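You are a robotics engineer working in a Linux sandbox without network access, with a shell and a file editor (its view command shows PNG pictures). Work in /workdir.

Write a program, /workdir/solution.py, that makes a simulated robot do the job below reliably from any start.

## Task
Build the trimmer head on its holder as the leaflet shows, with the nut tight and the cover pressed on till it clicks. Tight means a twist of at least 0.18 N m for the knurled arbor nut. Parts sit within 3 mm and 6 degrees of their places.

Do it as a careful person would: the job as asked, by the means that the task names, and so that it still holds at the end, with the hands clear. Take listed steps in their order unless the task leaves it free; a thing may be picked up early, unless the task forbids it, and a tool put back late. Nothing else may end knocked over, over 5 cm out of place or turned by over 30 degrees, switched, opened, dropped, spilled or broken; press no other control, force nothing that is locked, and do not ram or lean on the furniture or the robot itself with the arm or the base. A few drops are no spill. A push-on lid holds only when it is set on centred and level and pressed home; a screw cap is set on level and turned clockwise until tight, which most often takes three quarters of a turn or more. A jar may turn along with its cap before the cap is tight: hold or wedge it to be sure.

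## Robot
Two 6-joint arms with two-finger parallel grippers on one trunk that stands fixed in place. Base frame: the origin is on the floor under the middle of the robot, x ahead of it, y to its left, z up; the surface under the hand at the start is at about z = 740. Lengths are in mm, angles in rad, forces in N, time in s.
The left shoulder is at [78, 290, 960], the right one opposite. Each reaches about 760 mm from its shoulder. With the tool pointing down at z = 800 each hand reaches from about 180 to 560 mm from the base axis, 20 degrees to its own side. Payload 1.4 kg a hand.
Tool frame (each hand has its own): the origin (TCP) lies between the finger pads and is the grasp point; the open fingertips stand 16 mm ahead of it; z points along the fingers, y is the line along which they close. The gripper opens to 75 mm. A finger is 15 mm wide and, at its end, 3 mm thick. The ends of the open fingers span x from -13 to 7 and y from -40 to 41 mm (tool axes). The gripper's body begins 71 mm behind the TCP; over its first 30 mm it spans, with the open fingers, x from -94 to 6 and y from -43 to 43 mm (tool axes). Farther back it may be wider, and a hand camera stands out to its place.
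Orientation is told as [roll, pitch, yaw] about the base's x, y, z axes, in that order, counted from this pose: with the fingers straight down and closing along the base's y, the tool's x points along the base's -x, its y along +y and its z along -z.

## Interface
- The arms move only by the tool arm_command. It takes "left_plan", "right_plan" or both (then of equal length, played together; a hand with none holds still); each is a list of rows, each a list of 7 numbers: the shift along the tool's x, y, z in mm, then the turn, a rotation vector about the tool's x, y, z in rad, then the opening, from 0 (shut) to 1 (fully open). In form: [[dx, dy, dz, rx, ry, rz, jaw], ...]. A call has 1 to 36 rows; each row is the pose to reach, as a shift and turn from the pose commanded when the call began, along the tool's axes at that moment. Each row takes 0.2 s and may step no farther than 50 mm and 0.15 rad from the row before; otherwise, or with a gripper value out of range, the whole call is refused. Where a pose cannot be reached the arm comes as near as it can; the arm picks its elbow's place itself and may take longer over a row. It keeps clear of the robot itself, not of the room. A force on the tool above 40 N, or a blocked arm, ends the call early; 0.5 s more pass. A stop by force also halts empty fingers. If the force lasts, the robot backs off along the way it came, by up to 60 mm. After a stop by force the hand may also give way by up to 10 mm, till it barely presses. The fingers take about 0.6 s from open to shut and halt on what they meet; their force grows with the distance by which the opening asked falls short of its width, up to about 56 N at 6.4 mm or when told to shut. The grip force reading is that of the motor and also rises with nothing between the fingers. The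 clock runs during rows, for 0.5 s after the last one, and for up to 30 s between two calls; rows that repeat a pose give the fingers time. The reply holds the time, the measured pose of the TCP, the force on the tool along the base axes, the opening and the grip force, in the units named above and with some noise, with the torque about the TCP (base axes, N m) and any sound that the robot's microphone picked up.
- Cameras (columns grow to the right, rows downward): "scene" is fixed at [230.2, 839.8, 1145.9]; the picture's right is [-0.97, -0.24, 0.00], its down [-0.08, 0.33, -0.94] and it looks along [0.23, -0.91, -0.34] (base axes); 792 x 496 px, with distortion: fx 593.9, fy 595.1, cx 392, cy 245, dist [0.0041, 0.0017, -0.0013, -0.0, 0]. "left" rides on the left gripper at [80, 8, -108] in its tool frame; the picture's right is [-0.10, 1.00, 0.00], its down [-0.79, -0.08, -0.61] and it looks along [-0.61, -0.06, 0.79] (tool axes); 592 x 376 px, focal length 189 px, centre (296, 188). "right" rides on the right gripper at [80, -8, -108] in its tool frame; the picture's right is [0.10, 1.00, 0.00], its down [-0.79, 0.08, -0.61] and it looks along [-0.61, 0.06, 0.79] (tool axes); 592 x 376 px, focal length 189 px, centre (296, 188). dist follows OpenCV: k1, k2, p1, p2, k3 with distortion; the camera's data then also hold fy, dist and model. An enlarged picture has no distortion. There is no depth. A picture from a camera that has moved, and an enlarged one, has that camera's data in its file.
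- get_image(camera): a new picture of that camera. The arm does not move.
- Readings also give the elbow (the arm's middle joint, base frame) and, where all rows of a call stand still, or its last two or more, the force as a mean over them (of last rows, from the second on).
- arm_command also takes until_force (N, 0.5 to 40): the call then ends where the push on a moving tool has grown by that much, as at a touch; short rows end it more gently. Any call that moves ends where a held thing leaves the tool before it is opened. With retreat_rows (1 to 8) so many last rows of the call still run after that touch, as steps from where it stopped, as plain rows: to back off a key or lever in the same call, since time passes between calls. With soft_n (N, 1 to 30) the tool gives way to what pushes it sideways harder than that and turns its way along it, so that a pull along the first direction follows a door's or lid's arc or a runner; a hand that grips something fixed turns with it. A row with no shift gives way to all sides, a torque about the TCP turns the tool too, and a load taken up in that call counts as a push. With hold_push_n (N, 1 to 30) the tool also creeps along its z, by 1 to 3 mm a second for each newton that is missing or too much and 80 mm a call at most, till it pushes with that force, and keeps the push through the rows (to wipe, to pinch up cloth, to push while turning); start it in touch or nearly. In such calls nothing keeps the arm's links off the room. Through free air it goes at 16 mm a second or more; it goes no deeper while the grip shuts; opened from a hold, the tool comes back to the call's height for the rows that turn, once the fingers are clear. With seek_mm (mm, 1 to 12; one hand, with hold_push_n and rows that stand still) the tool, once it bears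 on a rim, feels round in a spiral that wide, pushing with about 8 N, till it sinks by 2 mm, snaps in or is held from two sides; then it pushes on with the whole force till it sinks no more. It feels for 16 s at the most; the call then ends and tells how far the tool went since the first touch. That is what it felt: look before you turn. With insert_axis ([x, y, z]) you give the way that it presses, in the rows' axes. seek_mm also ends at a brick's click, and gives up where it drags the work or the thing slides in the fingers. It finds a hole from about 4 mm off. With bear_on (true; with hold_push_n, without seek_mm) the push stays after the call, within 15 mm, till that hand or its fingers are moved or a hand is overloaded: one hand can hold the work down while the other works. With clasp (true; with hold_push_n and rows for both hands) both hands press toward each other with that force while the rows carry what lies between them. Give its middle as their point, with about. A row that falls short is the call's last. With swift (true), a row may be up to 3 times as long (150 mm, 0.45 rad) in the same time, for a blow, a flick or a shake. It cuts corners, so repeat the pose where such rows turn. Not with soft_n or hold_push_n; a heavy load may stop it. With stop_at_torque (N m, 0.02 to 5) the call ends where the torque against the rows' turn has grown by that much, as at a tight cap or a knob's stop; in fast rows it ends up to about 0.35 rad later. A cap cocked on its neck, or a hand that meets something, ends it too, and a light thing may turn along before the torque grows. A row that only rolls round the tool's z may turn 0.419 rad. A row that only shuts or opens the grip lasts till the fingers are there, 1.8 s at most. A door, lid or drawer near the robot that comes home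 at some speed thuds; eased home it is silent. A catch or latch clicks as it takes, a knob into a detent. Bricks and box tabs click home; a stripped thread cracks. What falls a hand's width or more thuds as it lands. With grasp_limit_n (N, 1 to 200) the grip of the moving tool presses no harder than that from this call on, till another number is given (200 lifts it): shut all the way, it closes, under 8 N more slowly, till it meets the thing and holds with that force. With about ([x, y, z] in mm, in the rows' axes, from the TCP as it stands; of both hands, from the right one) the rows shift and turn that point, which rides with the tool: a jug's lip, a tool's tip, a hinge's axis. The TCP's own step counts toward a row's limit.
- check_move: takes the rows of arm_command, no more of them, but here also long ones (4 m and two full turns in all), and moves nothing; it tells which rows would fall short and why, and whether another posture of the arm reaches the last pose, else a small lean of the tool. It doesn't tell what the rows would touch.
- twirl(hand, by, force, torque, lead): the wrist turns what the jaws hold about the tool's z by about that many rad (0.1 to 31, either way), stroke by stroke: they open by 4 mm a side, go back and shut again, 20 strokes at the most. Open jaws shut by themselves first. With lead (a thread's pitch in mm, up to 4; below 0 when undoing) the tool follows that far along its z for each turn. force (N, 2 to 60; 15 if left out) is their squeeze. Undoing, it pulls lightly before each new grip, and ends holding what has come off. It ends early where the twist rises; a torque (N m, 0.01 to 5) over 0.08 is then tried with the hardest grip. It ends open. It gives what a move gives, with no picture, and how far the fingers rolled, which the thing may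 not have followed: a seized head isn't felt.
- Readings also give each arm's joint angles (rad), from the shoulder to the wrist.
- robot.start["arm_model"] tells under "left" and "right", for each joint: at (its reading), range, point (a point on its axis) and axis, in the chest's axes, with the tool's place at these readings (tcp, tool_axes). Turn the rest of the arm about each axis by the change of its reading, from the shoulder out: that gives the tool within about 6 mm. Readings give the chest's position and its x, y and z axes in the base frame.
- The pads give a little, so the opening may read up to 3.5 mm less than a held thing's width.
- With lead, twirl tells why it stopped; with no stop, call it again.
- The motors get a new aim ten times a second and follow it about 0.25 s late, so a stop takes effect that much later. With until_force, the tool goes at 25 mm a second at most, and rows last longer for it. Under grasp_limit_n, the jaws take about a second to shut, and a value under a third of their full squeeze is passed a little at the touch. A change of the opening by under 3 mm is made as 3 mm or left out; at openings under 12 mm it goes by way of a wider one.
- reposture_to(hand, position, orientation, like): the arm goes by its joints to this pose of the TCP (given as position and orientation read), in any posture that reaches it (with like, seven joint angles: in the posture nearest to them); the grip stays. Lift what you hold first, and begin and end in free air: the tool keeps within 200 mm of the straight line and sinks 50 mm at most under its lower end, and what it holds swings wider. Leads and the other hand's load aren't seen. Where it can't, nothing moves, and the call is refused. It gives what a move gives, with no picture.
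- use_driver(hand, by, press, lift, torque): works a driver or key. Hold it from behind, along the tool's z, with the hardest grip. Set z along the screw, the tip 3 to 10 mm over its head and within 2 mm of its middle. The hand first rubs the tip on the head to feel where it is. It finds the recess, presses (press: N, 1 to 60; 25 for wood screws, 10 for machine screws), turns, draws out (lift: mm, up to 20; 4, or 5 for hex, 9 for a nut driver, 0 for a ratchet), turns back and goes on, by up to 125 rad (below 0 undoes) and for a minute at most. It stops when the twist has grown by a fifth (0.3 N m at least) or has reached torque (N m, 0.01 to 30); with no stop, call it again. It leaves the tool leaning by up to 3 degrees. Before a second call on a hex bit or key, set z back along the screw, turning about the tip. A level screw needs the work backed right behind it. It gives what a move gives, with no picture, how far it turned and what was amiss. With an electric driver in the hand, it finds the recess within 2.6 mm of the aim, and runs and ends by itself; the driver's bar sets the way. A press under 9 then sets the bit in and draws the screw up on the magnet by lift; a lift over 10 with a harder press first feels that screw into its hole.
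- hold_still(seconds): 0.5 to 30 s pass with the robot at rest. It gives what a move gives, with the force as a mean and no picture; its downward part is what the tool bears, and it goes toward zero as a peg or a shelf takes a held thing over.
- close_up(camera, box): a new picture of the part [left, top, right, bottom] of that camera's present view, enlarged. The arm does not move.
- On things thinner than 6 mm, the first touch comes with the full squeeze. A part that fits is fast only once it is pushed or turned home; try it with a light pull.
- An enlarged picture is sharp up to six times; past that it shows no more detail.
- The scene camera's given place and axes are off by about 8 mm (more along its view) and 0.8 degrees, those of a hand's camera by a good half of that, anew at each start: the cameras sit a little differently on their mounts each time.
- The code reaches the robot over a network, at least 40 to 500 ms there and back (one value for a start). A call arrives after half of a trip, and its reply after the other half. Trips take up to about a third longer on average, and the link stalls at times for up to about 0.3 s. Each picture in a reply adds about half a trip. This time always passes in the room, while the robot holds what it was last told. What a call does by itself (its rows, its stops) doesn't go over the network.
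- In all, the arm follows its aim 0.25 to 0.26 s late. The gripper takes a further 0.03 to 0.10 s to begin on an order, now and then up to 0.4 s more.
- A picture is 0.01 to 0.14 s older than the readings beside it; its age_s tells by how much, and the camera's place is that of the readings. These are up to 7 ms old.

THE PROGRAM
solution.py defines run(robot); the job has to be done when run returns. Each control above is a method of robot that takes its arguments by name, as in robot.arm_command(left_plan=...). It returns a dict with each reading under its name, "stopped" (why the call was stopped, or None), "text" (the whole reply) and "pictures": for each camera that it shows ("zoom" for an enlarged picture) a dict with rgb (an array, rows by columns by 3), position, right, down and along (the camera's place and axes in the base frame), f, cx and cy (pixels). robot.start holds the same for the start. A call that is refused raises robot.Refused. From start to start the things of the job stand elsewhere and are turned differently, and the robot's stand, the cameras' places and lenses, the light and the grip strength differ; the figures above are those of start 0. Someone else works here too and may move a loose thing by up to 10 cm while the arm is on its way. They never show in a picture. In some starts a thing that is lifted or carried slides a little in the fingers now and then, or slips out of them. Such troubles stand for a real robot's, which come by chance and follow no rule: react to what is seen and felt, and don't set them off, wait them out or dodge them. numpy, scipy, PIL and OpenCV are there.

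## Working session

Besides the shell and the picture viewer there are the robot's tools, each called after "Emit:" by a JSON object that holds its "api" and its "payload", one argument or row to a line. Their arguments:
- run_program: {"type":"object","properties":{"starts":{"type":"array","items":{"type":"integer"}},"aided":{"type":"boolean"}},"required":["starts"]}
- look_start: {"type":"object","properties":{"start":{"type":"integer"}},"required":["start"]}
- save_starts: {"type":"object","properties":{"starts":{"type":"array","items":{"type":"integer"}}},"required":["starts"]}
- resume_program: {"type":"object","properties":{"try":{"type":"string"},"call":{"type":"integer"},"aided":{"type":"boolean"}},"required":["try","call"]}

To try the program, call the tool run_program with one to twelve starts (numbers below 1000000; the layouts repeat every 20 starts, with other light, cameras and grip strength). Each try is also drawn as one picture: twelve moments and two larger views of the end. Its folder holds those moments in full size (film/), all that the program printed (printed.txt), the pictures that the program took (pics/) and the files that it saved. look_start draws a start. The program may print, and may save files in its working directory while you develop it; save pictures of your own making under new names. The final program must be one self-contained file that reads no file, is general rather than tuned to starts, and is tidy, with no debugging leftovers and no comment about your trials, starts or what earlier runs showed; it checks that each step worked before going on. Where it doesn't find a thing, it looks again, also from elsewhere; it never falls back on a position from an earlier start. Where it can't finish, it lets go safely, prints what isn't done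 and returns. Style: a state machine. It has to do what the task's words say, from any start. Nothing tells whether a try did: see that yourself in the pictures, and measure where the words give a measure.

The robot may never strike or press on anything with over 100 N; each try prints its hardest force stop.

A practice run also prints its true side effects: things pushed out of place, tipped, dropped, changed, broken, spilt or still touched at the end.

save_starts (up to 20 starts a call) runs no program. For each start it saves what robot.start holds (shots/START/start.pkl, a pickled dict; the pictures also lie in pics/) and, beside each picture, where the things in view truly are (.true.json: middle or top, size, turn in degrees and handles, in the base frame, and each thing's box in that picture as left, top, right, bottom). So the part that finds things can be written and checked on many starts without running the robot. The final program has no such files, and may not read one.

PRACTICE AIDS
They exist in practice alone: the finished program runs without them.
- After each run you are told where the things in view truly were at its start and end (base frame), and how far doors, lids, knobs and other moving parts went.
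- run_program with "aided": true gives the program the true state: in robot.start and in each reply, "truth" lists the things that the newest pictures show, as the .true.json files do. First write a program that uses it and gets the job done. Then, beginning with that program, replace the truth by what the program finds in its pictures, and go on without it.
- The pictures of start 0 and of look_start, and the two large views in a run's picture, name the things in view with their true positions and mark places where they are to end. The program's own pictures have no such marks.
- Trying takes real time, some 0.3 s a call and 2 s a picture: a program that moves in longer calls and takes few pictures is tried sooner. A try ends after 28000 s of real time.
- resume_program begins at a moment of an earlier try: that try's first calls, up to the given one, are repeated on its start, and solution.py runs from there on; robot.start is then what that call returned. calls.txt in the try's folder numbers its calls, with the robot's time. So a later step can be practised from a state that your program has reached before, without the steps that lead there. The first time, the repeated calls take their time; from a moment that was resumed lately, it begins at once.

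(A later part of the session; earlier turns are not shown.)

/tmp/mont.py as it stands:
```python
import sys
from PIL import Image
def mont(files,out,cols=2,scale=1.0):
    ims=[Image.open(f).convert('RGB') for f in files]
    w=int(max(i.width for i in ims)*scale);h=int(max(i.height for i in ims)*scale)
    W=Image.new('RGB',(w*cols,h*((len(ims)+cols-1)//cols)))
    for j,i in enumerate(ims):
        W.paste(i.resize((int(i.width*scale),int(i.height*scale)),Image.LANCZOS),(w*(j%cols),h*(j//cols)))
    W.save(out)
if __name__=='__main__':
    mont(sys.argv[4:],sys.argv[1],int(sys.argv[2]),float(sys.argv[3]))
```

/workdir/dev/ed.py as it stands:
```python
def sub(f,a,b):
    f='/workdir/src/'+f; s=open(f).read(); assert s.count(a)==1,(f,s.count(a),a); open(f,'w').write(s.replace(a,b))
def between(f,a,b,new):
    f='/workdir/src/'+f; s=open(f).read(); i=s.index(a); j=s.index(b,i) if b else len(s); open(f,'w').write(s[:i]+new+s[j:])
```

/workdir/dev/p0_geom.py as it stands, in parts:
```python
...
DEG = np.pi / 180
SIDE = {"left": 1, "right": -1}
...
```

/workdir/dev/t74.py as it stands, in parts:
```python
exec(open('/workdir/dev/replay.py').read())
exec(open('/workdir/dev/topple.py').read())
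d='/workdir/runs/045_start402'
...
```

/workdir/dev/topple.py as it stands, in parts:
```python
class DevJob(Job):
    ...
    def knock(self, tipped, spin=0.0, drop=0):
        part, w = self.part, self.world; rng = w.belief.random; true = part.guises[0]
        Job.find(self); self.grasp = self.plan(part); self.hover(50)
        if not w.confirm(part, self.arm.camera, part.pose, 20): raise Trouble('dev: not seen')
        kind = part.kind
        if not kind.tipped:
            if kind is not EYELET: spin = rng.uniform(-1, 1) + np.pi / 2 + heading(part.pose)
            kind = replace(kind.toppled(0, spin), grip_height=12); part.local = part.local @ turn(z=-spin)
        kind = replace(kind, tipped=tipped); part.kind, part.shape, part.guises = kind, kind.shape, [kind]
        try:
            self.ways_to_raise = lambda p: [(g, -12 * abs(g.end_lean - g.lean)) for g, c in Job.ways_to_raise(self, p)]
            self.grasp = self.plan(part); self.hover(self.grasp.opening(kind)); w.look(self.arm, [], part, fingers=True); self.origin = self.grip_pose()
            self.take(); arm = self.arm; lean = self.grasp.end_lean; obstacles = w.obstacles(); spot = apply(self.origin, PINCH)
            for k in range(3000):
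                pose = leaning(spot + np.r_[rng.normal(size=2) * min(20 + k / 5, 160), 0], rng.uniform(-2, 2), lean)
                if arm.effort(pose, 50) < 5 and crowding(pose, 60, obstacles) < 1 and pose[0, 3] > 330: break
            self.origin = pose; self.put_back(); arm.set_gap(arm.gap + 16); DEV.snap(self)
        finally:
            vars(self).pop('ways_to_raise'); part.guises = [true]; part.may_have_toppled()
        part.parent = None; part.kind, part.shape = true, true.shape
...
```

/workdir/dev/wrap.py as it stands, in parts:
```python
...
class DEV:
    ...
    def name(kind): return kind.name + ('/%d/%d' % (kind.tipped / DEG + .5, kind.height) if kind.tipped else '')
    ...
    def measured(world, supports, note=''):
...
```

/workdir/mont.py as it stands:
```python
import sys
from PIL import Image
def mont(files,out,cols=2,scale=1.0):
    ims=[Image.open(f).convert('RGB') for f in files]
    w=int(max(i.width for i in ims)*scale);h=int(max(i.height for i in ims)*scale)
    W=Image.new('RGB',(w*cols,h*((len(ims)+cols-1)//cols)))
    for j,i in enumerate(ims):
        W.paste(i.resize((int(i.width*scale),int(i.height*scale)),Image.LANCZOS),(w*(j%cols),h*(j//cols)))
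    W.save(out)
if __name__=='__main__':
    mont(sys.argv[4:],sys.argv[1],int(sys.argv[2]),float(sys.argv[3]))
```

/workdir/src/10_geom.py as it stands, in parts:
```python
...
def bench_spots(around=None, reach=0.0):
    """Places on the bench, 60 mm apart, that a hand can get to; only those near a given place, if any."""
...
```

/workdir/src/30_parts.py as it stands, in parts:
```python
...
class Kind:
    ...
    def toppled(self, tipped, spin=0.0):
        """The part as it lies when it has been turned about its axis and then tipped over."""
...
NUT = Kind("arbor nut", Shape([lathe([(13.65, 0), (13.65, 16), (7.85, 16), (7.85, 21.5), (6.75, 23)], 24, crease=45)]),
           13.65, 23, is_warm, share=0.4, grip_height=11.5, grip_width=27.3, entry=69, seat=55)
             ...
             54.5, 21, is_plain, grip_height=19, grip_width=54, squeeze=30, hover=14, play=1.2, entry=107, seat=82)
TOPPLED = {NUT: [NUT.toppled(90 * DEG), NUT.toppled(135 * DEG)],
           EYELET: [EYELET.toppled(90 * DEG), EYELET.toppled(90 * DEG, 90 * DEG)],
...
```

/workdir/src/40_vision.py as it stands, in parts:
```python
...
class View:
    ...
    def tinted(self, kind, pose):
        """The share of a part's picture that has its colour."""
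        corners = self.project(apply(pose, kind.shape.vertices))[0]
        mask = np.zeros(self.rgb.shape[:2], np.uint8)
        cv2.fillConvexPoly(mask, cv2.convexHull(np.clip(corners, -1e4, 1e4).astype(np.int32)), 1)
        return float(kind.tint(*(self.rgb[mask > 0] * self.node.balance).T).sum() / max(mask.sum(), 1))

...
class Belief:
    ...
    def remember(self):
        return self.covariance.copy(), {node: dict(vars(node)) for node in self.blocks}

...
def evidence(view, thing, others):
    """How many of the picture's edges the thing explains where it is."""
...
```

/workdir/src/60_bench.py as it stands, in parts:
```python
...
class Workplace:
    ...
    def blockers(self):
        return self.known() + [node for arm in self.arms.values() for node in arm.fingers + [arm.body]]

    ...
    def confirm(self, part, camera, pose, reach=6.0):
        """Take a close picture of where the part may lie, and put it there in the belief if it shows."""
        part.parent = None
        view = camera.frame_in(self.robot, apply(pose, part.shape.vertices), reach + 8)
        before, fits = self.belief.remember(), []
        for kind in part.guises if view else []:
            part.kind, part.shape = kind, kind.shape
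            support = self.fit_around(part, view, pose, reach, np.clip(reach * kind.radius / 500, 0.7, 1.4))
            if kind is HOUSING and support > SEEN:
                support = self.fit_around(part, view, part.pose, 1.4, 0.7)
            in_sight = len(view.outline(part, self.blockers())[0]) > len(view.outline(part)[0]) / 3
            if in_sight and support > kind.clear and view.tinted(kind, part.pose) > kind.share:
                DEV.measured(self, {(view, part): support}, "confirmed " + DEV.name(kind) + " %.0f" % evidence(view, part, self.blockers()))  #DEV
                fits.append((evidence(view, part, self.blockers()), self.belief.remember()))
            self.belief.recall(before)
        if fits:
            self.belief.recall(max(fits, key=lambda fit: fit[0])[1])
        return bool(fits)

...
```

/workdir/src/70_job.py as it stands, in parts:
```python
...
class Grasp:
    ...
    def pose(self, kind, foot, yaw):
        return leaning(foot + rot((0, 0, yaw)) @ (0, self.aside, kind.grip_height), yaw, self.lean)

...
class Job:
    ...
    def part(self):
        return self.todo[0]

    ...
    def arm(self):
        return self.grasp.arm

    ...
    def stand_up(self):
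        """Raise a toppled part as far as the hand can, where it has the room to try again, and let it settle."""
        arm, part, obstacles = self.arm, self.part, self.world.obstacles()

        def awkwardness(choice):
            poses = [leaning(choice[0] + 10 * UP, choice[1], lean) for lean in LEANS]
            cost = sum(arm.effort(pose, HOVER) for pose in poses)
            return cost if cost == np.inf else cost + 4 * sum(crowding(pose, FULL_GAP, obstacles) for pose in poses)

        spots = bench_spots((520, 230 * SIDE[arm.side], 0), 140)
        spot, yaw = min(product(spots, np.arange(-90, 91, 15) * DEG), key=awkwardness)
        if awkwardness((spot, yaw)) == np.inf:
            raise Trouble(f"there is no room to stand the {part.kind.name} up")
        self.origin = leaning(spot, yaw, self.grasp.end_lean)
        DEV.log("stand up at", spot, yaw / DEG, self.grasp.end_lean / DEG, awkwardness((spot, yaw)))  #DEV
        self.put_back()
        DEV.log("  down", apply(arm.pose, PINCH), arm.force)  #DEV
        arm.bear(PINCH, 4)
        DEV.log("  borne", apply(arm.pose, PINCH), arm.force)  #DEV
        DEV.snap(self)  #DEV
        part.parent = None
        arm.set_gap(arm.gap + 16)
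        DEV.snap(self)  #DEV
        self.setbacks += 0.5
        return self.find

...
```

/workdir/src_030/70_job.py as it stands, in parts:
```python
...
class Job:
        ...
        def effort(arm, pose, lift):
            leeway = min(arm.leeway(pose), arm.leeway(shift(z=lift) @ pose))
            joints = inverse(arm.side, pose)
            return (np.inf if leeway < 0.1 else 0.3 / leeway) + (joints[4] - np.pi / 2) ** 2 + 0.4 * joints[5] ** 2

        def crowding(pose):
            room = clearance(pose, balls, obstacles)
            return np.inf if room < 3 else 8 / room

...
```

```bash
cd /workdir && PYTHONPATH=dev python - <<'E'
from ed import *
sub('70_job.py','''        spots = bench_spots((520, 230 * SIDE[arm.side], 0), 140)
        spot, yaw = min(product(spots, np.arange(-90, 91, 15) * DEG), key=awkwardness)
''','''        spots = [spot for spot in bench_spots() if spot[0] > 300 and abs(spot[1]) < 400]
        spot, yaw = min(product(spots, np.arange(-135, 136, 15) * DEG), key=awkwardness)
''')
s=open('/workdir/dev/topple.py').read()
s=s.replace("arm.effort(pose, 50) < 5 and crowding(pose, 60, obstacles) < 1 and pose[0, 3] > 330: break","arm.effort(pose, 50) < 5 and crowding(pose, 60, obstacles) < 1 + k / 1000 and pose[0, 3] > 330: break").replace("min(20 + k / 5, 160)","min(20 + k / 5, 220)").replace('range(3000)','range(20000)')
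open('/workdir/dev/topple.py','w').write(s)
E
grep -v "guess\|cpu\|settle\|grip error" runs/045_start404/log.txt | cut -c1-190 | sed -n '/STANDS arbor/,/STANDS line/p' | head -70
```

```text
[72 175s] STANDS arbor nut 0
[72 175s] == find:eyelet
[72 175s] KNOCK (1.57, 0)
[72 175s] plan line eyelet left [ 2.4 -4.1 34.   0.   0.  -0.5]
[76 182s]   v033 confirmed line eyelet 104 l:eyel 50
[76 182s] 
[76 182s] SETBACK no hand can get at the line eyelet
[76 182s] == recover:eyelet
[81 192s] == find:eyelet
[83 192s] candidates spool spring scene [(0.11, [465.0, -82.0]), (0.08, [454.0, -58.0]), (0.07, [482.0, -123.0]), (0.07, [480.0, -123.0]), (0.06, [591.0, 110.0])]
[84 192s]   v034 confirmed spool spring 103 s:spri 39
[84 192s] candidates line eyelet scene [(0.18, [591.0, 110.0]), (0.13, [492.0, 86.0]), (0.1, [600.0, 94.0]), (0.09, [476.0, 84.0]), (0.08, [584.0, 122.0])]
[85 192s]   v035 confirmed line eyelet 77 s:eyel 48
[85 192s] candidates line eyelet scene [(0.13, [492.0, 86.0]), (0.09, [476.0, 84.0]), (0.08, [387.0, -178.0]), (0.08, [240.0, 200.0]), (0.07, [454.0, -60.0])]
[85 192s] candidates line eyelet/90/10 scene [(0.15, [720.0, -159.0]), (0.11, [414.0, -231.0]), (0.11, [744.0, 144.0]), (0.1, [742.0, 104.0]), (0.1, [490.0, 92.0])]
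[85 192s] candidates line eyelet/90/20 scene [(0.11, [476.0, 84.0]), (0.09, [490.0, 86.0]), (0.09, [400.0, -190.0]), (0.08, [748.0, 76.0]), (0.07, [240.0, 201.0])]
[86 192s]   v036 confirmed line eyelet/90/10 21 s:eyel 33
[86 192s] == approach:eyelet
[86 192s] 
[86 192s] SETBACK no hand can get at the line eyelet
[86 192s] == recover:eyelet
[91 241s] == find:eyelet
[93 241s] candidates spool spring scene [(0.12, [464.0, -81.0]), (0.08, [454.0, -57.0]), (0.07, [482.0, -123.0]), (0.07, [480.0, -123.0]), (0.05, [490.0, 88.0])]
[94 241s]   v037 confirmed spool spring 102 s:spri 39
[94 241s] candidates line eyelet scene [(0.18, [591.0, 110.0]), (0.12, [492.0, 86.0]), (0.1, [600.0, 94.0]), (0.1, [476.0, 86.0]), (0.08, [454.0, -60.0])]
[95 241s]   v038 confirmed line eyelet 77 s:eyel 48
[95 241s] candidates line eyelet scene [(0.13, [492.0, 86.0]), (0.1, [476.0, 86.0]), (0.08, [454.0, -60.0]), (0.08, [240.0, 200.0]), (0.07, [387.0, -177.0])]
[95 241s] candidates line eyelet/90/10 scene [(0.16, [720.0, -159.0]), (0.11, [744.0, 147.0]), (0.1, [490.0, 92.0]), (0.1, [741.0, 105.0]), (0.09, [750.0, 180.0])]
[95 241s] candidates line eyelet/90/20 scene [(0.11, [476.0, 84.0]), (0.09, [492.0, 82.0]), (0.08, [748.0, 76.0]), (0.08, [454.0, -58.0]), (0.07, [242.0, 196.0])]
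[96 241s]   v039 confirmed line eyelet 86 s:eyel 49
[96 241s]   v040 confirmed line eyelet/90/20 46 s:eyel 30
[96 241s] == approach:eyelet
[96 241s] plan line eyelet left [  4.2 -28.8  34.    0.   -6.   -0.6]
[99 291s]   v041 confirmed line eyelet 88 l:eyel 46
[99 291s]   v042 confirmed line eyelet/90/20 62 l:eyel 35
[101 291s]   v043 0/1 l:eyel 48 | s:eyel 49,f 73,f 62
[101 291s] plan line eyelet left [  2.6 -29.7  34.    0.   -6.   -0.7]
[104 298s]   v044 0/1 l:eyel 47 | s:eyel 51,f 55,f 73
[104 298s] == take:eyelet
[104 298s] STANDS line eyelet 2
```

```bash
cd /workdir && grep -v "guess\|cpu\|settle\|grip error\|candidates" runs/045_start405/log.txt | cut -c1-150 | sed -n '/KNOCKED/,/STANDS arbor/p' | sed '/STANDS arbor/q' | grep -v "eyelet\|spring"| head -80
```

```text
[55 118s] KNOCKED
[55 118s] == find:nut
[55 118s] KNOCK (-1.0, 0)
[68 176s]   v025 confirmed arbor nut/90/27 93 l:nut 57
[68 176s]   v026 confirmed arbor nut/135/30 22 l:nut 28
[68 176s] plan arbor nut/90/27 right [  4.3 108.  -30.    0.    0.    0. ]
[73 205s]   v027 confirmed arbor nut/90/27 82 r:nut 52
[73 205s] plan arbor nut/-56/27 right [ -9.2 107.6  26.    0.    0.    0. ]
[78 212s]   v028 0/1 r:nut 54 | s:nut 58,f 73,f 66
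[83 228s] gap 26.4 [-1.08 -0.41 -0.1 ]
[86 230s]   v029 0/1 r:nut 66 | s:nut 54
[86 230s] in hand [ 0.1  0.8 -2.4 -0.4  0.8  0.1] 26.4
[93 240s]   v030 snap
[93 240s] KNOCKED
[93 240s] == find:nut
[105 296s]   v034 confirmed arbor nut/90/27 33 l:nut 29
[105 296s]   v035 confirmed arbor nut/135/30 84 l:nut 62
[105 296s] == approach:nut
[105 296s] plan arbor nut/135/30 right [ 13.8 114.5 -30.    0.    0.    0. ]
[110 323s]   v036 confirmed arbor nut/135/30 66 r:nut 51
[112 323s]   v037 0/1 r:nut 47 | s:nut 51,f 63,f 46
[112 323s] plan arbor nut/135/30 right [ 12.2 113.2 -30.    0.    0.    0. ]
[115 327s]   v038 0/1 r:nut 51 | s:nut 52,f 67,f 57
[115 327s] == take:nut
[119 337s] gap 26.2 [-0.82 -1.13  0.06]
[120 339s]   reply: ['stopped in row 4 (right hand): the held thing left the tool; the commanded pose is now the measured one']
[120 339s] 
[120 339s] SETBACK stopped in row 4 (right hand): the held thing left the tool; the commanded pose is now the measured one
[120 339s] == recover:nut
[125 350s] == find:nut
[136 395s]   v042 confirmed arbor nut/90/27 33 l:nut 30
[136 395s]   v043 confirmed arbor nut/135/30 63 l:nut 50
[136 395s] == approach:nut
[136 395s] plan arbor nut/135/30 right [ 14.4 115.2 -30.    0.    0.    0. ]
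[141 425s]   v044 confirmed arbor nut/135/30 62 r:nut 48
[143 425s]   v045 0/1 r:nut 42 | s:nut 40,f 65,f 62
[143 425s] plan arbor nut/135/30 right [ 12.5 114.4 -30.    0.    0.    0. ]
[146 429s]   v046 0/1 r:nut 44 | s:nut 40,f 64,f 57
[146 429s] == take:nut
[150 439s] gap 26.0 [-0.94 -1.24  0.3 ]
[153 441s]   v047 0/1 r:nut 66 | s:nut 58
[153 441s] in hand [-0.1  0.6 -1.6  1.8  1.1  0.3] 26.0
[153 441s] == stand_up:nut
[153 441s] stand up at [ 450. -390.  740.] 59.99999999999999 46.0 14.442009208410614
[157 453s]   down [ 448.69 -391.32  755.18] [-0.57  0.25  0.83]
[158 455s]   borne [ 448.14 -391.72  754.32] [-0.38  0.62  3.21]
[160 455s]   v048 snap
[163 457s]   v049 snap
[163 457s] == find:nut
[169 465s]   v050 confirmed arbor nut/90/27 70 s:nut 52
[169 465s]   v051 confirmed arbor nut/135/30 28 s:nut 25
[172 465s] == approach:nut
[172 465s] plan arbor nut/90/27 right [  7.3  59.  -18.    0.    0.    0. ]
[175 516s]   v055 confirmed arbor nut/90/27 51 r:nut 46
[177 516s]   v056 1/2 r:nut 45 | s:nut 54,f 65,f 43
[177 516s] plan arbor nut/90/27 right [  5.7  58.8 -18.    0.    0.    0. ]
[180 520s]   v057 0/1 r:nut 47 | s:nut 55,f 67,f 50
[180 520s] == take:nut
[185 534s] gap 26.2 [ 0.38  0.07 -0.08]
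[188 536s]   v058 0/1 r:nut 63 | s:nut 62
[188 536s] in hand [ 0.1  0.5 -2.5  0.2  0.4  0.1] 26.2
[188 536s] == stand_up:nut
[188 536s] stand up at [ 450. -390.  740.] 59.99999999999999 46.0 15.98054145728802
[192 545s]   down [ 449.89 -390.86  757.8 ] [-2.77  1.21  2.89]
[193 548s]   borne [ 449.58 -391.2   757.48] [-0.15  0.83  1.96]
[195 548s]   v059 snap
[198 550s]   v060 snap
[198 550s] == find:nut
[204 558s]   v061 confirmed arbor nut 91 s:nut 46
[204 558s]   v062 confirmed arbor nut/90/27 27 s:nut 28
[204 558s]   v063 confirmed arbor nut/135/30 21 s:nut 28
[207 558s] == approach:nut
[207 558s] plan arbor nut right [ 1.7  0.  31.   0.   0.  30. ]
[210 609s]   v067 confirmed arbor nut/90/27 33 r:nut 29
[212 609s]   v068 0/1 r:nut 20 | s:nut 10,f 14,f 8
[212 609s] plan arbor nut/90/27 right [  8.2  -6.7 -10.    0.    0.    0. ]
[218 621s]   v069 0/1 r:nut 7 | s:nut 12,f 60,f 60
[218 621s] 
[218 621s] SETBACK the arbor nut is gone from under the hand
[218 621s] == recover:nut
```

```bash
cd /workdir && d=runs/045_start405; sed -n '/\[207 558s\] == approach/,/STANDS arbor/p' $d/log.txt | grep -v "candidates\|eyelet\|spring\|cpu" | cut -c1-170 | grep -v "guess arbor nut/" | head -50;  python mont.py /tmp/m.png 2 0.6 $d/v061.jpg $d/v067.jpg; python mont.py /tmp/m2.png 1 0.6 $d/v068.jpg $d/v069.jpg $d/v056.jpg
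```

```text
[207 558s] == approach:nut
[207 558s] plan arbor nut right [ 1.7  0.  31.   0.   0.  30. ]
[210 609s]     guess arbor nut yaw 1 support 0.14 evidence 19.6 tint 0.50 [ 460.43 -389.04  739.62]
[210 609s]   v067 confirmed arbor nut/90/27 33 r:nut 29
[212 609s]   v068 0/1 r:nut 20 | s:nut 10,f 14,f 8
[212 609s] plan arbor nut/90/27 right [  8.2  -6.7 -10.    0.    0.    0. ]
[218 621s]   v069 0/1 r:nut 7 | s:nut 12,f 60,f 60
[218 621s] 
[218 621s] SETBACK the arbor nut is gone from under the hand
[218 621s] == recover:nut
[223 631s] == find:nut
[226 631s]     guess arbor nut yaw 2 support 0.48 evidence 93.6 tint 0.95 [ 438.77 -377.66  739.99]
[226 631s]   v070 confirmed arbor nut 94 s:nut 48
[226 631s]   v071 confirmed arbor nut/90/27 27 s:nut 28
[226 631s]   v072 confirmed arbor nut/135/30 21 s:nut 28
[229 631s] == approach:nut
[229 631s] plan arbor nut right [ 1.7  0.  31.   0.   0.  30. ]
[232 683s]     guess arbor nut yaw 1 support 0.14 evidence 20.3 tint 0.51 [ 462.8  -385.21  739.74]
[232 683s]   v076 confirmed arbor nut/90/27 32 r:nut 27
[234 683s]   v077 4/5 r:nut 19 | s:nut 6,f 37,f 38
[234 683s] plan arbor nut/90/27 right [  7.8  -5.7 -14.    0.    0.    0. ]
[240 693s]   v078 0/1 r:nut 12 | s:nut 13,f 52,f 45
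[240 693s] 
[240 693s] SETBACK the arbor nut is gone from under the hand
[240 693s] == recover:nut
[245 703s] == find:nut
[248 703s]     guess arbor nut yaw 2 support 0.47 evidence 90.4 tint 0.94 [ 436.88 -377.69  739.98]
[248 703s]   v079 confirmed arbor nut 90 s:nut 46
[248 703s]   v080 confirmed arbor nut/90/27 27 s:nut 27
[248 703s]   v081 confirmed arbor nut/135/30 21 s:nut 28
[251 703s] == approach:nut
[251 703s] plan arbor nut right [ 1.6  0.  31.   0.   0.  30. ]
[254 753s]     guess arbor nut yaw 1 support 0.51 evidence 107.9 tint 0.96 [ 439.47 -389.3   740.57]
[254 753s]   v085 confirmed arbor nut 108 r:nut 51
[254 753s]   v086 confirmed arbor nut/90/27 31 r:nut 25
[256 753s]   v087 1/2 r:nut 51 | s:nut 46,f 42,f 52
[256 753s] plan arbor nut right [ 0.1  0.  31.   0.   0.  30. ]
[259 757s]   v088 0/1 r:nut 51 | s:nut 45,f 53,f 54
[259 757s] == take:nut
[259 757s] STANDS arbor nut 4.0
```

View /tmp/m.png

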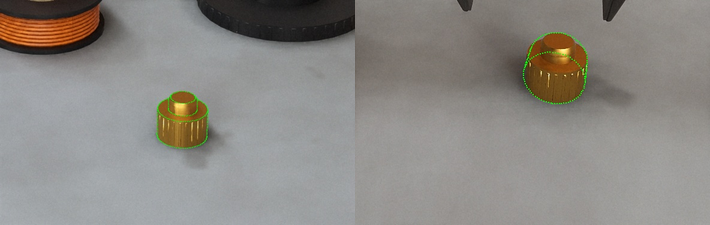

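View /tmp/m2.png

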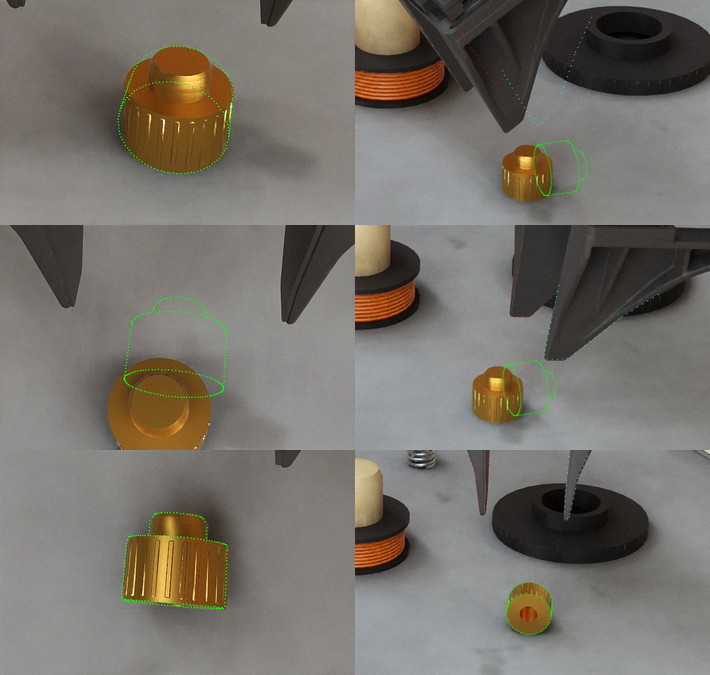

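```bash
cd /workdir && cat runs/04[125]_*/log.txt | grep "confirmed.*/" | awk '{print $6,$8,$7,$9}' | python -c "
import sys,collections
d=collections.defaultdict(list)
for l in sys.stdin:
    k,c,e,s=l.split(); d[k,c[0]=='s'].append((int(e),int(s)))
for k in sorted(d): print(k,' '.join('%d/%d'%x for x in sorted(set(d[k]))))
"; grep -v "guess\|cpu\|settle\|grip error\|candidates" runs/045_start405/log.txt | cut -c1-150 | sed -n '/STANDS line eyelet 0$/,$p' | head -50
```

```text
('eyelet/90/10', False) 18/26 26/30 47/29 47/34 57/40 85/46 93/43
('eyelet/90/10', True) 21/33 25/36 36/29 39/26 54/38 61/38 84/42
('eyelet/90/20', False) 22/37 45/31 45/34 47/31 48/29 48/36 54/33 60/40 62/35 62/44 76/46 101/37
('eyelet/90/20', True) 21/34 31/29 37/31 46/30 46/31 50/31 61/30 61/36 77/45
('nut/135/30', False) 18/25 18/26 19/27 19/28 20/28 21/28 22/28 23/28 23/32 62/48 63/50 66/51 84/62 100/60
('nut/135/30', True) 12/26 20/30 21/28 21/36 22/31 23/33 23/34 25/33 27/34 28/25 29/32 30/29 31/30 38/42 43/40 45/44 45/48 46/42 75/47
('nut/90/27', False) 26/27 29/25 30/27 31/25 31/32 32/27 32/31 33/29 33/30 36/27 51/46 51/50 52/51 53/51 53/52 55/54 58/49 60/51 61/51 71/59 73/62 74/61 82/52 93/54 93/57 112/53
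('nut/90/27', True) 14/25 15/34 19/27 19/35 25/34 26/32 27/27 27/28 27/31 34/25 55/61 56/59 56/62 58/58 70/52 83/50 84/49 86/49 86/57 91/52
('spring/90/20', False) 77/26 78/26 81/33 105/34 106/37 107/33 108/35 111/39 113/34 114/35 115/34
('spring/90/20', True) 25/20 30/26 37/25 61/37 66/28 85/30
('spring/90/21', False) 62/25 68/26 71/26 74/24 81/24 89/34 90/29 103/36 110/34 111/34 112/39 115/34 116/39 120/40 122/36 123/38 124/34 125/34 128/39 138/39
('spring/90/21', True) 27/22 28/26 29/24 30/22 35/25 57/34 61/39 72/30 73/30 79/29 98/32
[383 1110s] STANDS line eyelet 0
[383 1110s] == find:spring
[383 1110s] KNOCK (1.57, 0)
[383 1110s] plan spool spring right [ 2. 12. 34.  0.  0. 30.]
[389 1125s]   v121 confirmed spool spring 148 r:spri 38
[389 1125s] plan spool spring/90/24 right [-12.2  99.2  38.    0.    0.    0. ]
[394 1133s]   v122 0/1 r:spri 30 | s:spri 24,f 30,f 55
[398 1145s] gap 21.7 [-1.57 -0.15 -0.12]
[401 1146s]   v123 0/1 r:spri 35 | s:spri 34
[401 1146s]   v124 0/12 r:spri 37 | s:spri 36
[401 1146s] in hand [ 0.2 -1.4  1.1 -0.5 -0.7 -0.6] 21.7
[408 1163s]   v125 snap
[408 1163s] KNOCKED
[408 1163s] == find:spring
[414 1171s]   v126 confirmed spool spring/90/21 79 s:spri 29
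[414 1171s]   v127 confirmed spool spring/90/20 85 s:spri 30
[414 1171s]   v128 confirmed spool spring/90/21 98 s:spri 32
[414 1171s] == approach:spring
[414 1171s] plan spool spring/90/21 left [  5.5 -41.7  42.    0.    0.    0. ]
[417 1213s] 
[417 1213s] SETBACK the spool spring is not where it was seen
[417 1213s] == recover:spring
[422 1233s] == find:spring
[425 1233s]   v129 confirmed spool spring/90/21 73 s:spri 30
[425 1233s]   v130 confirmed spool spring/90/20 66 s:spri 28
[425 1233s]   v131 confirmed spool spring/90/21 72 s:spri 30
[425 1233s] == approach:spring
[425 1233s] 
[425 1233s] SETBACK no hand can get at the spool spring
[425 1233s] == recover:spring
[430 1274s] == find:spring
[441 1320s]   v132 confirmed spool spring 74 l:spri 26
[441 1320s]   v133 confirmed spool spring/90/21 111 l:spri 34
[441 1320s]   v134 confirmed spool spring/90/20 115 l:spri 34
[441 1320s]   v135 confirmed spool spring/90/21 124 l:spri 34
[441 1320s] == approach:spring
[441 1320s] 
[441 1320s] SETBACK no hand can get at the spool spring
[441 1320s] == recover:spring
[445 1363s] == find:spring
[456 1410s]   v136 confirmed spool spring 69 l:spri 24
[456 1410s]   v137 confirmed spool spring/90/21 110 l:spri 34
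[456 1410s]   v138 confirmed spool spring/90/20 108 l:spri 35
[456 1410s]   v139 confirmed spool spring/90/21 128 l:spri 39
[456 1410s] == approach:spring
[456 1410s] 
[456 1410s] SETBACK no hand can get at the spool spring
[456 1410s] == recover:spring
[460 1453s] == find:spring
[470 1500s]   v140 confirmed spool spring 81 l:spri 29
```

```bash
cd /workdir && PYTHONPATH=dev python - <<'E'
from ed import *
sub('30_parts.py','TOPPLED = {NUT: [NUT.toppled(90 * DEG), NUT.toppled(135 * DEG)],','TOPPLED = {NUT: [replace(NUT, clear=0.37).toppled(tipped * DEG) for tipped in (90, 135)],')
sub('60_bench.py','''            if in_sight and support > kind.clear and view.tinted(kind, part.pose) > kind.share:
                DEV.measured(self, {(view, part): support}, "confirmed " + DEV.name(kind) + " %.0f" % evidence(view, part, self.blockers()))  #DEV
                fits.append((evidence(view, part, self.blockers()), self.belief.remember()))
''','''            edges = evidence(view, part, self.blockers())
            telling = support > kind.clear and (edges > 32 or not kind.tipped)
            if in_sight and telling and view.tinted(kind, part.pose) > kind.share:
                DEV.measured(self, {(view, part): support}, "confirmed " + DEV.name(kind) + " %.0f" % edges)  #DEV
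                fits.append((edges, self.belief.remember()))
''')
E
./tbuild.sh False
```

```text
(no output)
```

Emit:
{"api": "run_program", "payload": {
  "starts": [401,402,406,407]
}}

```text
start 401: the program ran to its end; ended at 1918 s after 847 calls; force stops 0; side effects: none; picture: runs/046_start401/film.png
truly, at the start (base frame, mm): guard cup middle [358.0, 84.0, 746.0], turned -53.0 degrees; spool housing middle [411.0, 304.0, 759.0], turned -51.0 degrees; line eyelet middle [471.0, 197.0, 751.0], turned -100.0 degrees; line eyelet middle [584.0, 145.0, 751.0], turned -64.0 degrees; spool spring middle [421.0, -19.0, 752.0], turned -71.0 degrees; wound spool middle [466.0, -265.0, 771.0], turned -100.0 degrees; knurled arbor nut middle [440.0, -164.0, 751.0], turned -115.0 degrees; spool cover middle [673.0, -280.0, 750.0], turned -126.0 degrees
truly, at the end (base frame, mm): guard cup middle [550.0, 0.0, 784.0], turned -59.0 degrees; spool housing middle [550.0, 0.0, 810.0], turned -88.0 degrees; line eyelet middle [549.0, 45.0, 818.0], turned -88.0 degrees; line eyelet middle [551.0, -45.0, 818.0], turned -88.0 degrees; spool spring middle [551.0, 0.0, 823.0], turned -148.0 degrees; wound spool middle [550.0, 0.0, 831.0], turned -79.0 degrees; knurled arbor nut middle [550.0, 0.0, 806.0], turned -140.0 degrees; spool cover middle [550.0, 0.0, 833.0], turned -97.0 degrees
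setback: the line eyelet is not where it was seen
setback: the line eyelet is not where it was seen
the trimmer head is built

start 402: the program ran to its end; ended at 1228 s after 543 calls; force stops 0; side effects: none; picture: runs/046_start402/film.png
truly, at the start (base frame, mm): guard cup middle [407.0, 183.0, 746.0], turned -107.0 degrees; spool housing middle [432.0, 313.0, 759.0], turned -100.0 degrees; line eyelet middle [575.0, 210.0, 751.0], turned -106.0 degrees; line eyelet middle [551.0, 107.0, 751.0], turned -101.0 degrees; spool spring middle [527.0, -137.0, 752.0], turned -84.0 degrees; wound spool middle [405.0, -234.0, 771.0], turned -83.0 degrees; knurled arbor nut middle [378.0, -30.0, 751.0], turned -106.0 degrees; spool cover middle [556.0, -314.0, 750.0], turned -99.0 degrees
truly, at the end (base frame, mm): guard cup middle [549.0, -1.0, 784.0], turned -164.0 degrees; spool housing middle [550.0, 0.0, 810.0], turned -88.0 degrees; line eyelet middle [575.0, 210.0, 751.0], turned -106.0 degrees; line eyelet middle [551.0, 107.0, 751.0], turned -101.0 degrees; spool spring middle [527.0, -137.0, 752.0], turned -84.0 degrees; wound spool middle [405.0, -234.0, 771.0], turned -83.0 degrees; knurled arbor nut middle [550.0, 0.0, 806.0], turned -125.0 degrees; spool cover middle [556.0, -314.0, 750.0], turned -99.0 degrees
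setback: the guard cup is not where it was seen
setback: stopped in row 4 (right hand): the held thing left the tool; the commanded pose is now the measured one
setback: stopped in row 4 (right hand): the held thing left the tool; the commanded pose is now the measured one
setback: stopped in row 6 (left hand): the held thing left the tool; the commanded pose is now the measured one
setback: stopped in row 4 (left hand): the held thing left the tool; the commanded pose is now the measured one
setback: the arbor nut is not where it should be
setback: the arbor nut is not where it should be
setback: the arbor nut is not where it should be
setback: the arbor nut is not where it should be
setback: the arbor nut is not where it should be
setback: the arbor nut is not where it should be
not done: arbor nut, line eyelet, line eyelet, spool spring, wound spool, spool cover

start 406: the program ran to its end; ended at 2225 s after 795 calls; force stops 0; side effects: none; picture: runs/046_start406/film.png
truly, at the start (base frame, mm): guard cup middle [358.0, 92.0, 746.0], turned -68.0 degrees; spool housing middle [486.0, 329.0, 759.0], turned -114.0 degrees; line eyelet middle [582.0, 209.0, 751.0], turned -63.0 degrees; line eyelet middle [449.0, 121.0, 751.0], turned -56.0 degrees; spool spring middle [437.0, -14.0, 752.0], turned -90.0 degrees; wound spool middle [414.0, -276.0, 771.0], turned -84.0 degrees; knurled arbor nut middle [333.0, -24.0, 751.0], turned -130.0 degrees; spool cover middle [648.0, -232.0, 750.0], turned -116.0 degrees
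truly, at the end (base frame, mm): guard cup middle [551.0, 0.0, 784.0], turned -77.0 degrees; spool housing middle [550.0, 0.0, 810.0], turned -88.0 degrees; line eyelet middle [619.0, 245.0, 745.0], turned 63.0 degrees; line eyelet middle [434.0, 208.0, 751.0], turned -56.0 degrees; spool spring middle [437.0, -14.0, 752.0], turned -90.0 degrees; wound spool middle [414.0, -276.0, 771.0], turned -84.0 degrees; knurled arbor nut middle [550.0, 0.0, 806.0], turned 85.0 degrees; spool cover middle [648.0, -232.0, 750.0], turned -116.0 degrees
setback: the line eyelet is not where it was seen
setback: no hand can get at the line eyelet
setback: no hand can get at the line eyelet
setback: the line eyelet is not where it was seen
setback: no hand can get at the line eyelet
setback: the line eyelet is not where it was seen
setback: the line eyelet is not where it was seen
setback: the line eyelet is gone from under the hand
not done: line eyelet, line eyelet, spool spring, wound spool, spool cover

start 407: the program ran to its end; ended at 3184 s after 1009 calls; force stops 0; side effects: none; picture: runs/046_start407/film.png
truly, at the start (base frame, mm): guard cup middle [473.0, 126.0, 746.0], turned -117.0 degrees; spool housing middle [584.0, 273.0, 759.0], turned -100.0 degrees; line eyelet middle [512.0, 194.0, 751.0], turned -65.0 degrees; line eyelet middle [596.0, 139.0, 751.0], turned -58.0 degrees; spool spring middle [495.0, -137.0, 752.0], turned -113.0 degrees; wound spool middle [428.0, -227.0, 771.0], turned -93.0 degrees; knurled arbor nut middle [413.0, -108.0, 751.0], turned -122.0 degrees; spool cover middle [600.0, -324.0, 750.0], turned -76.0 degrees
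truly, at the end (base frame, mm): guard cup middle [550.0, -1.0, 784.0], turned -137.0 degrees; spool housing middle [550.0, 0.0, 810.0], turned -88.0 degrees; line eyelet middle [552.0, -45.0, 818.0], turned -88.0 degrees; line eyelet middle [321.0, 390.0, 751.0], turned 165.0 degrees; spool spring middle [495.0, -137.0, 752.0], turned -113.0 degrees; wound spool middle [428.0, -227.0, 771.0], turned -93.0 degrees; knurled arbor nut middle [550.0, 0.0, 806.0], turned -23.0 degrees; spool cover middle [600.0, -324.0, 750.0], turned -76.0 degrees
setback: the line eyelet is gone from under the hand
setback: the line eyelet is gone from under the hand
setback: the line eyelet is gone from under the hand
setback: the line eyelet is nowhere to be seen
setback: the fingers have not got the line eyelet
setback: the line eyelet is not where it was seen
setback: the fingers have not got the line eyelet
setback: the line eyelet is not where it was seen
not done: line eyelet, spool spring, wound spool, spool cover
```

```bash
cd /workdir && d=runs/046_start402; grep -v "guess\|cpu\|settle\|grip error\|candidates\|wind " $d/log.txt | cut -c1-170 | grep -n "" | tail -95
```

```text
204:[307 671s]   v100 0/1 l:nut 44 | s:nut 47,f 64,f 53
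205:[307 671s] == take:nut
206:[311 681s] gap 26.4 [-0.6  -0.32 -0.02]
207:[314 682s]   v101 0/1 l:nut 66 | s:nut 60
208:[314 682s] in hand [-0.   0.3  0.3  0.1  0.1  0.3] 26.4
209:[314 682s] == carry:nut
210:[315 685s]   reply: ['stopped in row 4 (left hand): the held thing left the tool; the commanded pose is now the measured one']
211:[315 685s] 
212:[315 685s] SETBACK stopped in row 4 (left hand): the held thing left the tool; the commanded pose is now the measured one
213:[315 685s] == recover:nut
214:[319 692s] == find:nut
215:[322 692s]   v102 confirmed wound spool 175 s:spoo 54
216:[323 692s]   v103 confirmed spool cover 167 s:cove 64
217:[324 692s]   v104 confirmed arbor nut 85 s:nut 42
218:[325 692s]   v105 confirmed spool spring 75 s:spri 34
219:[326 692s]   v106 confirmed line eyelet 62 s:eyel 43
220:[327 692s]   v107 confirmed line eyelet 70 s:eyel 41
221:[327 692s] == approach:nut
222:[327 692s] plan arbor nut left [  1.9  78.   31.    0.    0.  -30. ]
223:[330 733s]   v108 confirmed arbor nut 107 l:nut 48
224:[332 733s]   v109 0/1 l:nut 46 | s:nut 44,f 69,f 71
225:[332 733s] plan arbor nut left [  0.4  78.   31.    0.    0.  -30. ]
226:[335 736s]   v110 0/1 l:nut 46 | s:nut 46,f 70,f 71
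227:[335 736s] == take:nut
228:[339 746s] gap 26.4 [-0.03 -0.05 -0.08]
229:[342 748s]   v111 0/1 l:nut 62 | s:nut 53
230:[342 748s] in hand [-0.1  0.2  0.3 -0.   0.   0.8] 26.4
231:[342 748s] == carry:nut
232:[348 756s]   v112 0/1 l:hold 48,hous 45,nut 53 | l:hold 0,hous 46,nut 58 | s:hold 44,hous 45,nut 31
233:[348 756s] watch h 75.9 [-4.48  3.87] tilt 1.5 [ 0.35 -0.75  0.11]
234:[348 756s] == align:nut
235:[359 783s]   v113 0/1 l:hold 50,hous 45,nut 51 | l:hous 49,nut 59 | s:hold 45,hous 47,nut 25
236:[359 783s] watch h 73.4 [ 0.8  -0.31] tilt 0.1 [ 2.6 -1.1 -0.2]
237:[359 783s] == insert:nut
238:[360 786s] sunk h 69.2 0.3 [-1.42  0.84  0.23]
239:[361 792s] wiggled h 63.9 1.1 [ 0.96 -0.63  1.19]
240:[362 794s] lower h 63.9 0.6 [ 2.34 -1.42  4.91]
241:[363 799s] wiggled h 63.6 0.9 [-3.03  1.63  0.63]
242:[366 799s]   v114 0/1 l:hold 51,hous 46,nut 58 | l:hous 44,nut 64 | s:hold 45,hous 46,nut 27
243:[366 799s] watch h 64.1 [0.06 0.09] tilt 0.2 [-3.03  1.63  0.63]
244:[366 799s] == start_thread:nut
245:[367 804s] == screw:nut
246:[372 811s]   v115 0/1 l:hold 50,hous 49,nut 64 | l:hous 50,nut 69 | s:hold 45,hous 46,nut 61
247:[372 811s] watch h 63.8 [0.29 0.01] tilt 0.5 [-4.27  4.12 -0.04]
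248:[395 882s]   v116 0/1 l:hold 45,hous 46,nut 62 | l:hous 40,nut 71 | s:hold 45,hous 26,nut 50
249:[395 882s] watch h 61.6 [ 0.47 -0.23] tilt 0.6 [-4.13  4.07  0.16]
250:[418 954s]   v117 0/1 l:hold 50,hous 47,nut 60 | l:hous 40,nut 70 | s:hold 45,hous 28
251:[418 954s] watch h 59.5 [ 0.33 -0.11] tilt 0.9 [-3.97  4.06  0.07]
252:[441 1024s]   v118 0/1 l:hold 49,hous 48,nut 65 | l:hold 27,hous 42,nut 78 | s:hold 45,hous 31
253:[441 1024s] watch h 57.3 [ 0.29 -0.12] tilt 0.7 [-3.65  3.83  0.14]
254:[464 1096s]   v119 0/1 l:hold 50,hous 48 | l:hold 38,hous 47 | s:hold 45,hous 35
255:[464 1096s] 
256:[464 1096s] SETBACK the arbor nut is not where it should be
257:[464 1096s] == recover:nut
258:[469 1106s] == retake:nut
259:[473 1112s]   v120 0/1 l:hold 41,hous 36,nut 51 | l:hous 27,nut 54 | s:hold 47,hous 35,nut 54
260:[473 1112s] watch h 55.2 [ 0.01 -0.17] tilt 0.2 [-5.5   3.82 -1.02]
261:[474 1116s] == screw:nut
262:[479 1120s]   v121 0/1 l:hold 50,hous 48 | l:hold 40,hous 47 | s:hold 45,hous 38
263:[479 1120s] 
264:[479 1120s] SETBACK the arbor nut is not where it should be
265:[479 1120s] == recover:nut
266:[484 1131s] == retake:nut
267:[488 1136s]   v122 0/1 l:hold 47,hous 36,nut 51 | l:hous 26,nut 53 | s:hold 48,hous 37,nut 53
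268:[488 1136s] watch h 55.2 [-0.02 -0.14] tilt 0.2 [-4.23  3.02 -0.69]
269:[489 1140s] == screw:nut
270:[494 1145s]   v123 0/1 l:hold 50,hous 48 | l:hold 39,hous 49 | s:hold 45,hous 39
271:[494 1145s] 
272:[494 1145s] SETBACK the arbor nut is not where it should be
273:[494 1145s] == recover:nut
274:[499 1155s] == retake:nut
275:[503 1160s]   v124 0/1 l:hold 46,hous 36,nut 50 | l:hous 27,nut 55 | s:hold 47,hous 36,nut 55
276:[503 1160s] watch h 55.2 [-0.01 -0.12] tilt 0.2 [-4.85  3.41 -0.84]
277:[504 1164s] == screw:nut
278:[509 1169s]   v125 0/1 l:hold 52,hous 47 | l:hold 43,hous 47 | s:hold 45,hous 39
279:[509 1169s] 
280:[509 1169s] SETBACK the arbor nut is not where it should be
281:[509 1169s] == recover:nut
282:[514 1180s] == retake:nut
283:[518 1185s]   v126 0/1 l:hold 46,hous 36,nut 49 | l:hous 27,nut 54 | s:hold 47,hous 38,nut 52
284:[518 1185s] watch h 55.3 [-0.05 -0.09] tilt 0.1 [-5.74  3.48 -0.96]
285:[519 1189s] == screw:nut
286:[524 1194s]   v127 0/1 l:hold 51,hous 48 | l:hold 41,hous 49 | s:hold 45,hous 40
287:[524 1194s] 
288:[524 1194s] SETBACK the arbor nut is not where it should be
289:[524 1194s] == recover:nut
290:[529 1204s] == retake:nut
291:[533 1209s]   v128 0/1 l:hold 48,hous 36,nut 49 | l:hous 27,nut 53 | s:hold 47,hous 37,nut 51
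292:[533 1209s] watch h 55.3 [-0.05 -0.09] tilt 0.2 [-3.23  2.1  -0.28]
293:[534 1213s] == screw:nut
294:[539 1218s]   v129 0/1 l:hold 52,hous 47 | l:hold 40,hous 48,nut 0 | s:hold 45,hous 40
295:[539 1218s]   v130 0/1 l:hold 52,hous 48 | l:hold 41,hous 48 | s:hold 45,hous 40
296:[539 1218s] 
297:[539 1218s] SETBACK the arbor nut is not where it should be
298:[539 1218s] == give_up:nut
```

```bash
cd /workdir && d=runs/046_start402; python mont.py /tmp/m.png 1 0.6 $d/v118.jpg $d/v121.jpg $d/v122.jpg; grep -h "plan arbor nut" runs/0[34]*/log.txt | awk '{print $6}' | sort | uniq -c; for d in runs/03[3478]_*; do grep -B3 "== tighten" $d/log.txt | grep "v[0-9][0-9][0-9]" | cut -d' ' -f7- ; done | head -50
```

```text
     94 left
    194 right
l:hold 47,hous 42,nut 63 | l:hous 40,nut 63 | s:hold 48,hous 34,nut 42
l:hold 41,hous 38,nut 62 | l:hold 34,hous 37,nut 68 | s:hold 44,hous 36,nut 54
r:hold 18,hous 47,nut 44 | r:hous 39,nut 57 | s:hold 45,hous 36,nut 59
r:hold 37,hous 47,nut 58 | r:hous 28,nut 60 | s:hold 48,hous 38,nut 62
r:hold 25,hous 43,nut 47 | r:hous 37,nut 52 | s:hold 44,hous 31,nut 68
l:hold 52,hous 55 | l:hold 42,hous 47,nut 84 | s:hold 47,hous 38
l:hold 52,hous 55,nut 74 | l:hold 32,hous 46,nut 77 | s:hold 46,hous 33,nut 45
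r:hold 19,hous 43,nut 36 | r:hous 36,nut 54 | s:hold 49,hous 38,nut 64
r:hold 17,hous 46,nut 53 | r:hous 38,nut 62 | s:hold 49,hous 39,nut 66
r:hold 14,hous 22,nut 16 | r:hold 6,hous 32,nut 40 | s:hold 47,hous 32,nut 58
r:hold 16,hous 34,nut 33 | r:hold 6,hous 32,nut 43 | s:hold 47,hous 33,nut 59
l:hold 44,hous 46,nut 69 | l:hous 39,nut 79 | s:hold 46,hous 35
r:hold 16,hous 51,nut 52 | r:hold 10,hous 39,nut 60 | s:hold 42,hous 31,nut 50
r:hold 17,hous 46,nut 47 | r:hous 39,nut 58 | s:hold 45,hous 37,nut 56
r:hold 46,hous 36,nut 55 | r:hold 22,hous 24,nut 57 | s:hold 48,hous 31,nut 62
l:hold 46,hous 41,nut 64 | l:hous 30,nut 63 | s:hold 47,hous 43,nut 61
r:hold 28,hous 46,nut 51 | r:hous 38,nut 57 | s:hold 49,hous 37,nut 66
r:hold 14,hous 39,nut 38 | r:hous 34,nut 48 | s:hold 45,hous 37,nut 45
r:hold 16,hous 39,nut 35 | r:hous 34,nut 48 | s:hold 45,hous 39,nut 49
r:hold 13,hous 42,nut 46 | r:hous 37,nut 53 | s:hold 44,hous 34,nut 54
r:hold 18,hous 47,nut 46 | r:hold 7,hous 40,nut 57 | s:hold 44,hous 22,nut 64
l:hold 52,hous 45,nut 57 | l:hold 44,hous 45,nut 79 | s:hold 48,hous 35
r:hold 22,hous 45,nut 47 | r:hous 40,nut 57 | s:hold 47,hous 36,nut 52
l:hold 55,hous 48,nut 78 | l:hold 25,hous 46,nut 81 | s:hold 44,hous 37
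l:hold 49,hous 46,nut 52 | l:hous 38,nut 80 | s:hold 45,hous 36,nut 68
r:hold 17,hous 45,nut 48 | r:hous 35,nut 54 | s:hold 46,hous 30,nut 53
l:hold 48,hous 50,nut 61 | l:hous 40,nut 68 | s:hold 48,hous 33,nut 58
r:hold 26,hous 51,nut 56 | r:hous 40,nut 62 | s:hold 53,hous 36,nut 58
r:hold 18,hous 50,nut 52 | r:hous 38,nut 62 | s:hold 48,hous 36,nut 60
r:hold 46,hous 39,nut 58 | r:hous 33,nut 57 | s:hold 48,hous 20,nut 47
r:hold 17,hous 50,nut 58 | r:hous 41,nut 60 | s:hold 44,hous 35,nut 57
l:hold 51,hous 48,nut 68 | l:hold 36,hous 39,nut 67 | s:hold 45,hous 34,nut 37
r:hold 20,hous 48,nut 49 | r:hous 41,nut 59 | s:hold 45,hous 37,nut 52
r:hold 18,hous 37,nut 39 | r:hold 3,hous 33,nut 46 | s:hold 48,hous 35,nut 54
r:hold 18,hous 36,nut 40 | r:hold 4,hous 32,nut 46 | s:hold 48,hous 35,nut 54
r:hold 18,hous 46,nut 42 | r:hous 39,nut 55 | s:hold 47,hous 33,nut 60
l:hold 51,hous 57,nut 77 | l:hold 35,hous 49,nut 79 | s:hold 44,hous 34
r:hold 14,hous 42,nut 42 | r:hous 35,nut 50 | s:hold 47,hous 34,nut 58
l:hold 51,hous 51,nut 74 | l:hold 39,hous 39,nut 75 | s:hold 51,hous 38
l:hold 42,hous 56,nut 75 | l:hous 50,nut 74 | s:hold 42,hous 32,nut 66
r:hold 15,hous 42,nut 38 | r:hous 36,nut 47 | s:hold 46,hous 32,nut 52
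l:hold 52,hous 55,nut 68 | l:hold 31,hous 49,nut 76 | s:hold 49,hous 38
r:hold 41,hous 33,nut 43 | r:hous 23,nut 51 | s:hold 50,hous 26,nut 58
r:hold 23,hous 49,nut 46 | r:hous 41,nut 58 | s:hold 49,hous 32,nut 57
r:hold 41,hous 45,nut 57 | r:hous 25,nut 64 | s:hold 43,hous 30,nut 51
r:hold 20,hous 45,nut 47 | r:hous 39,nut 57 | s:hold 46,hous 36,nut 59
l:hold 38,hous 44,nut 69 | l:hous 33,nut 70 | s:hold 40,hous 25,nut 63
r:hold 12,hous 39,nut 39 | r:hous 31,nut 47 | s:hold 45,hous 35,nut 47
r:hold 18,hous 49,nut 49 | r:hold 18,hous 41,nut 56 | s:hold 54,hous 35,nut 58
r:hold 20,hous 45,nut 51 | r:hous 40,nut 58 | s:hold 47,hous 31,nut 61
```

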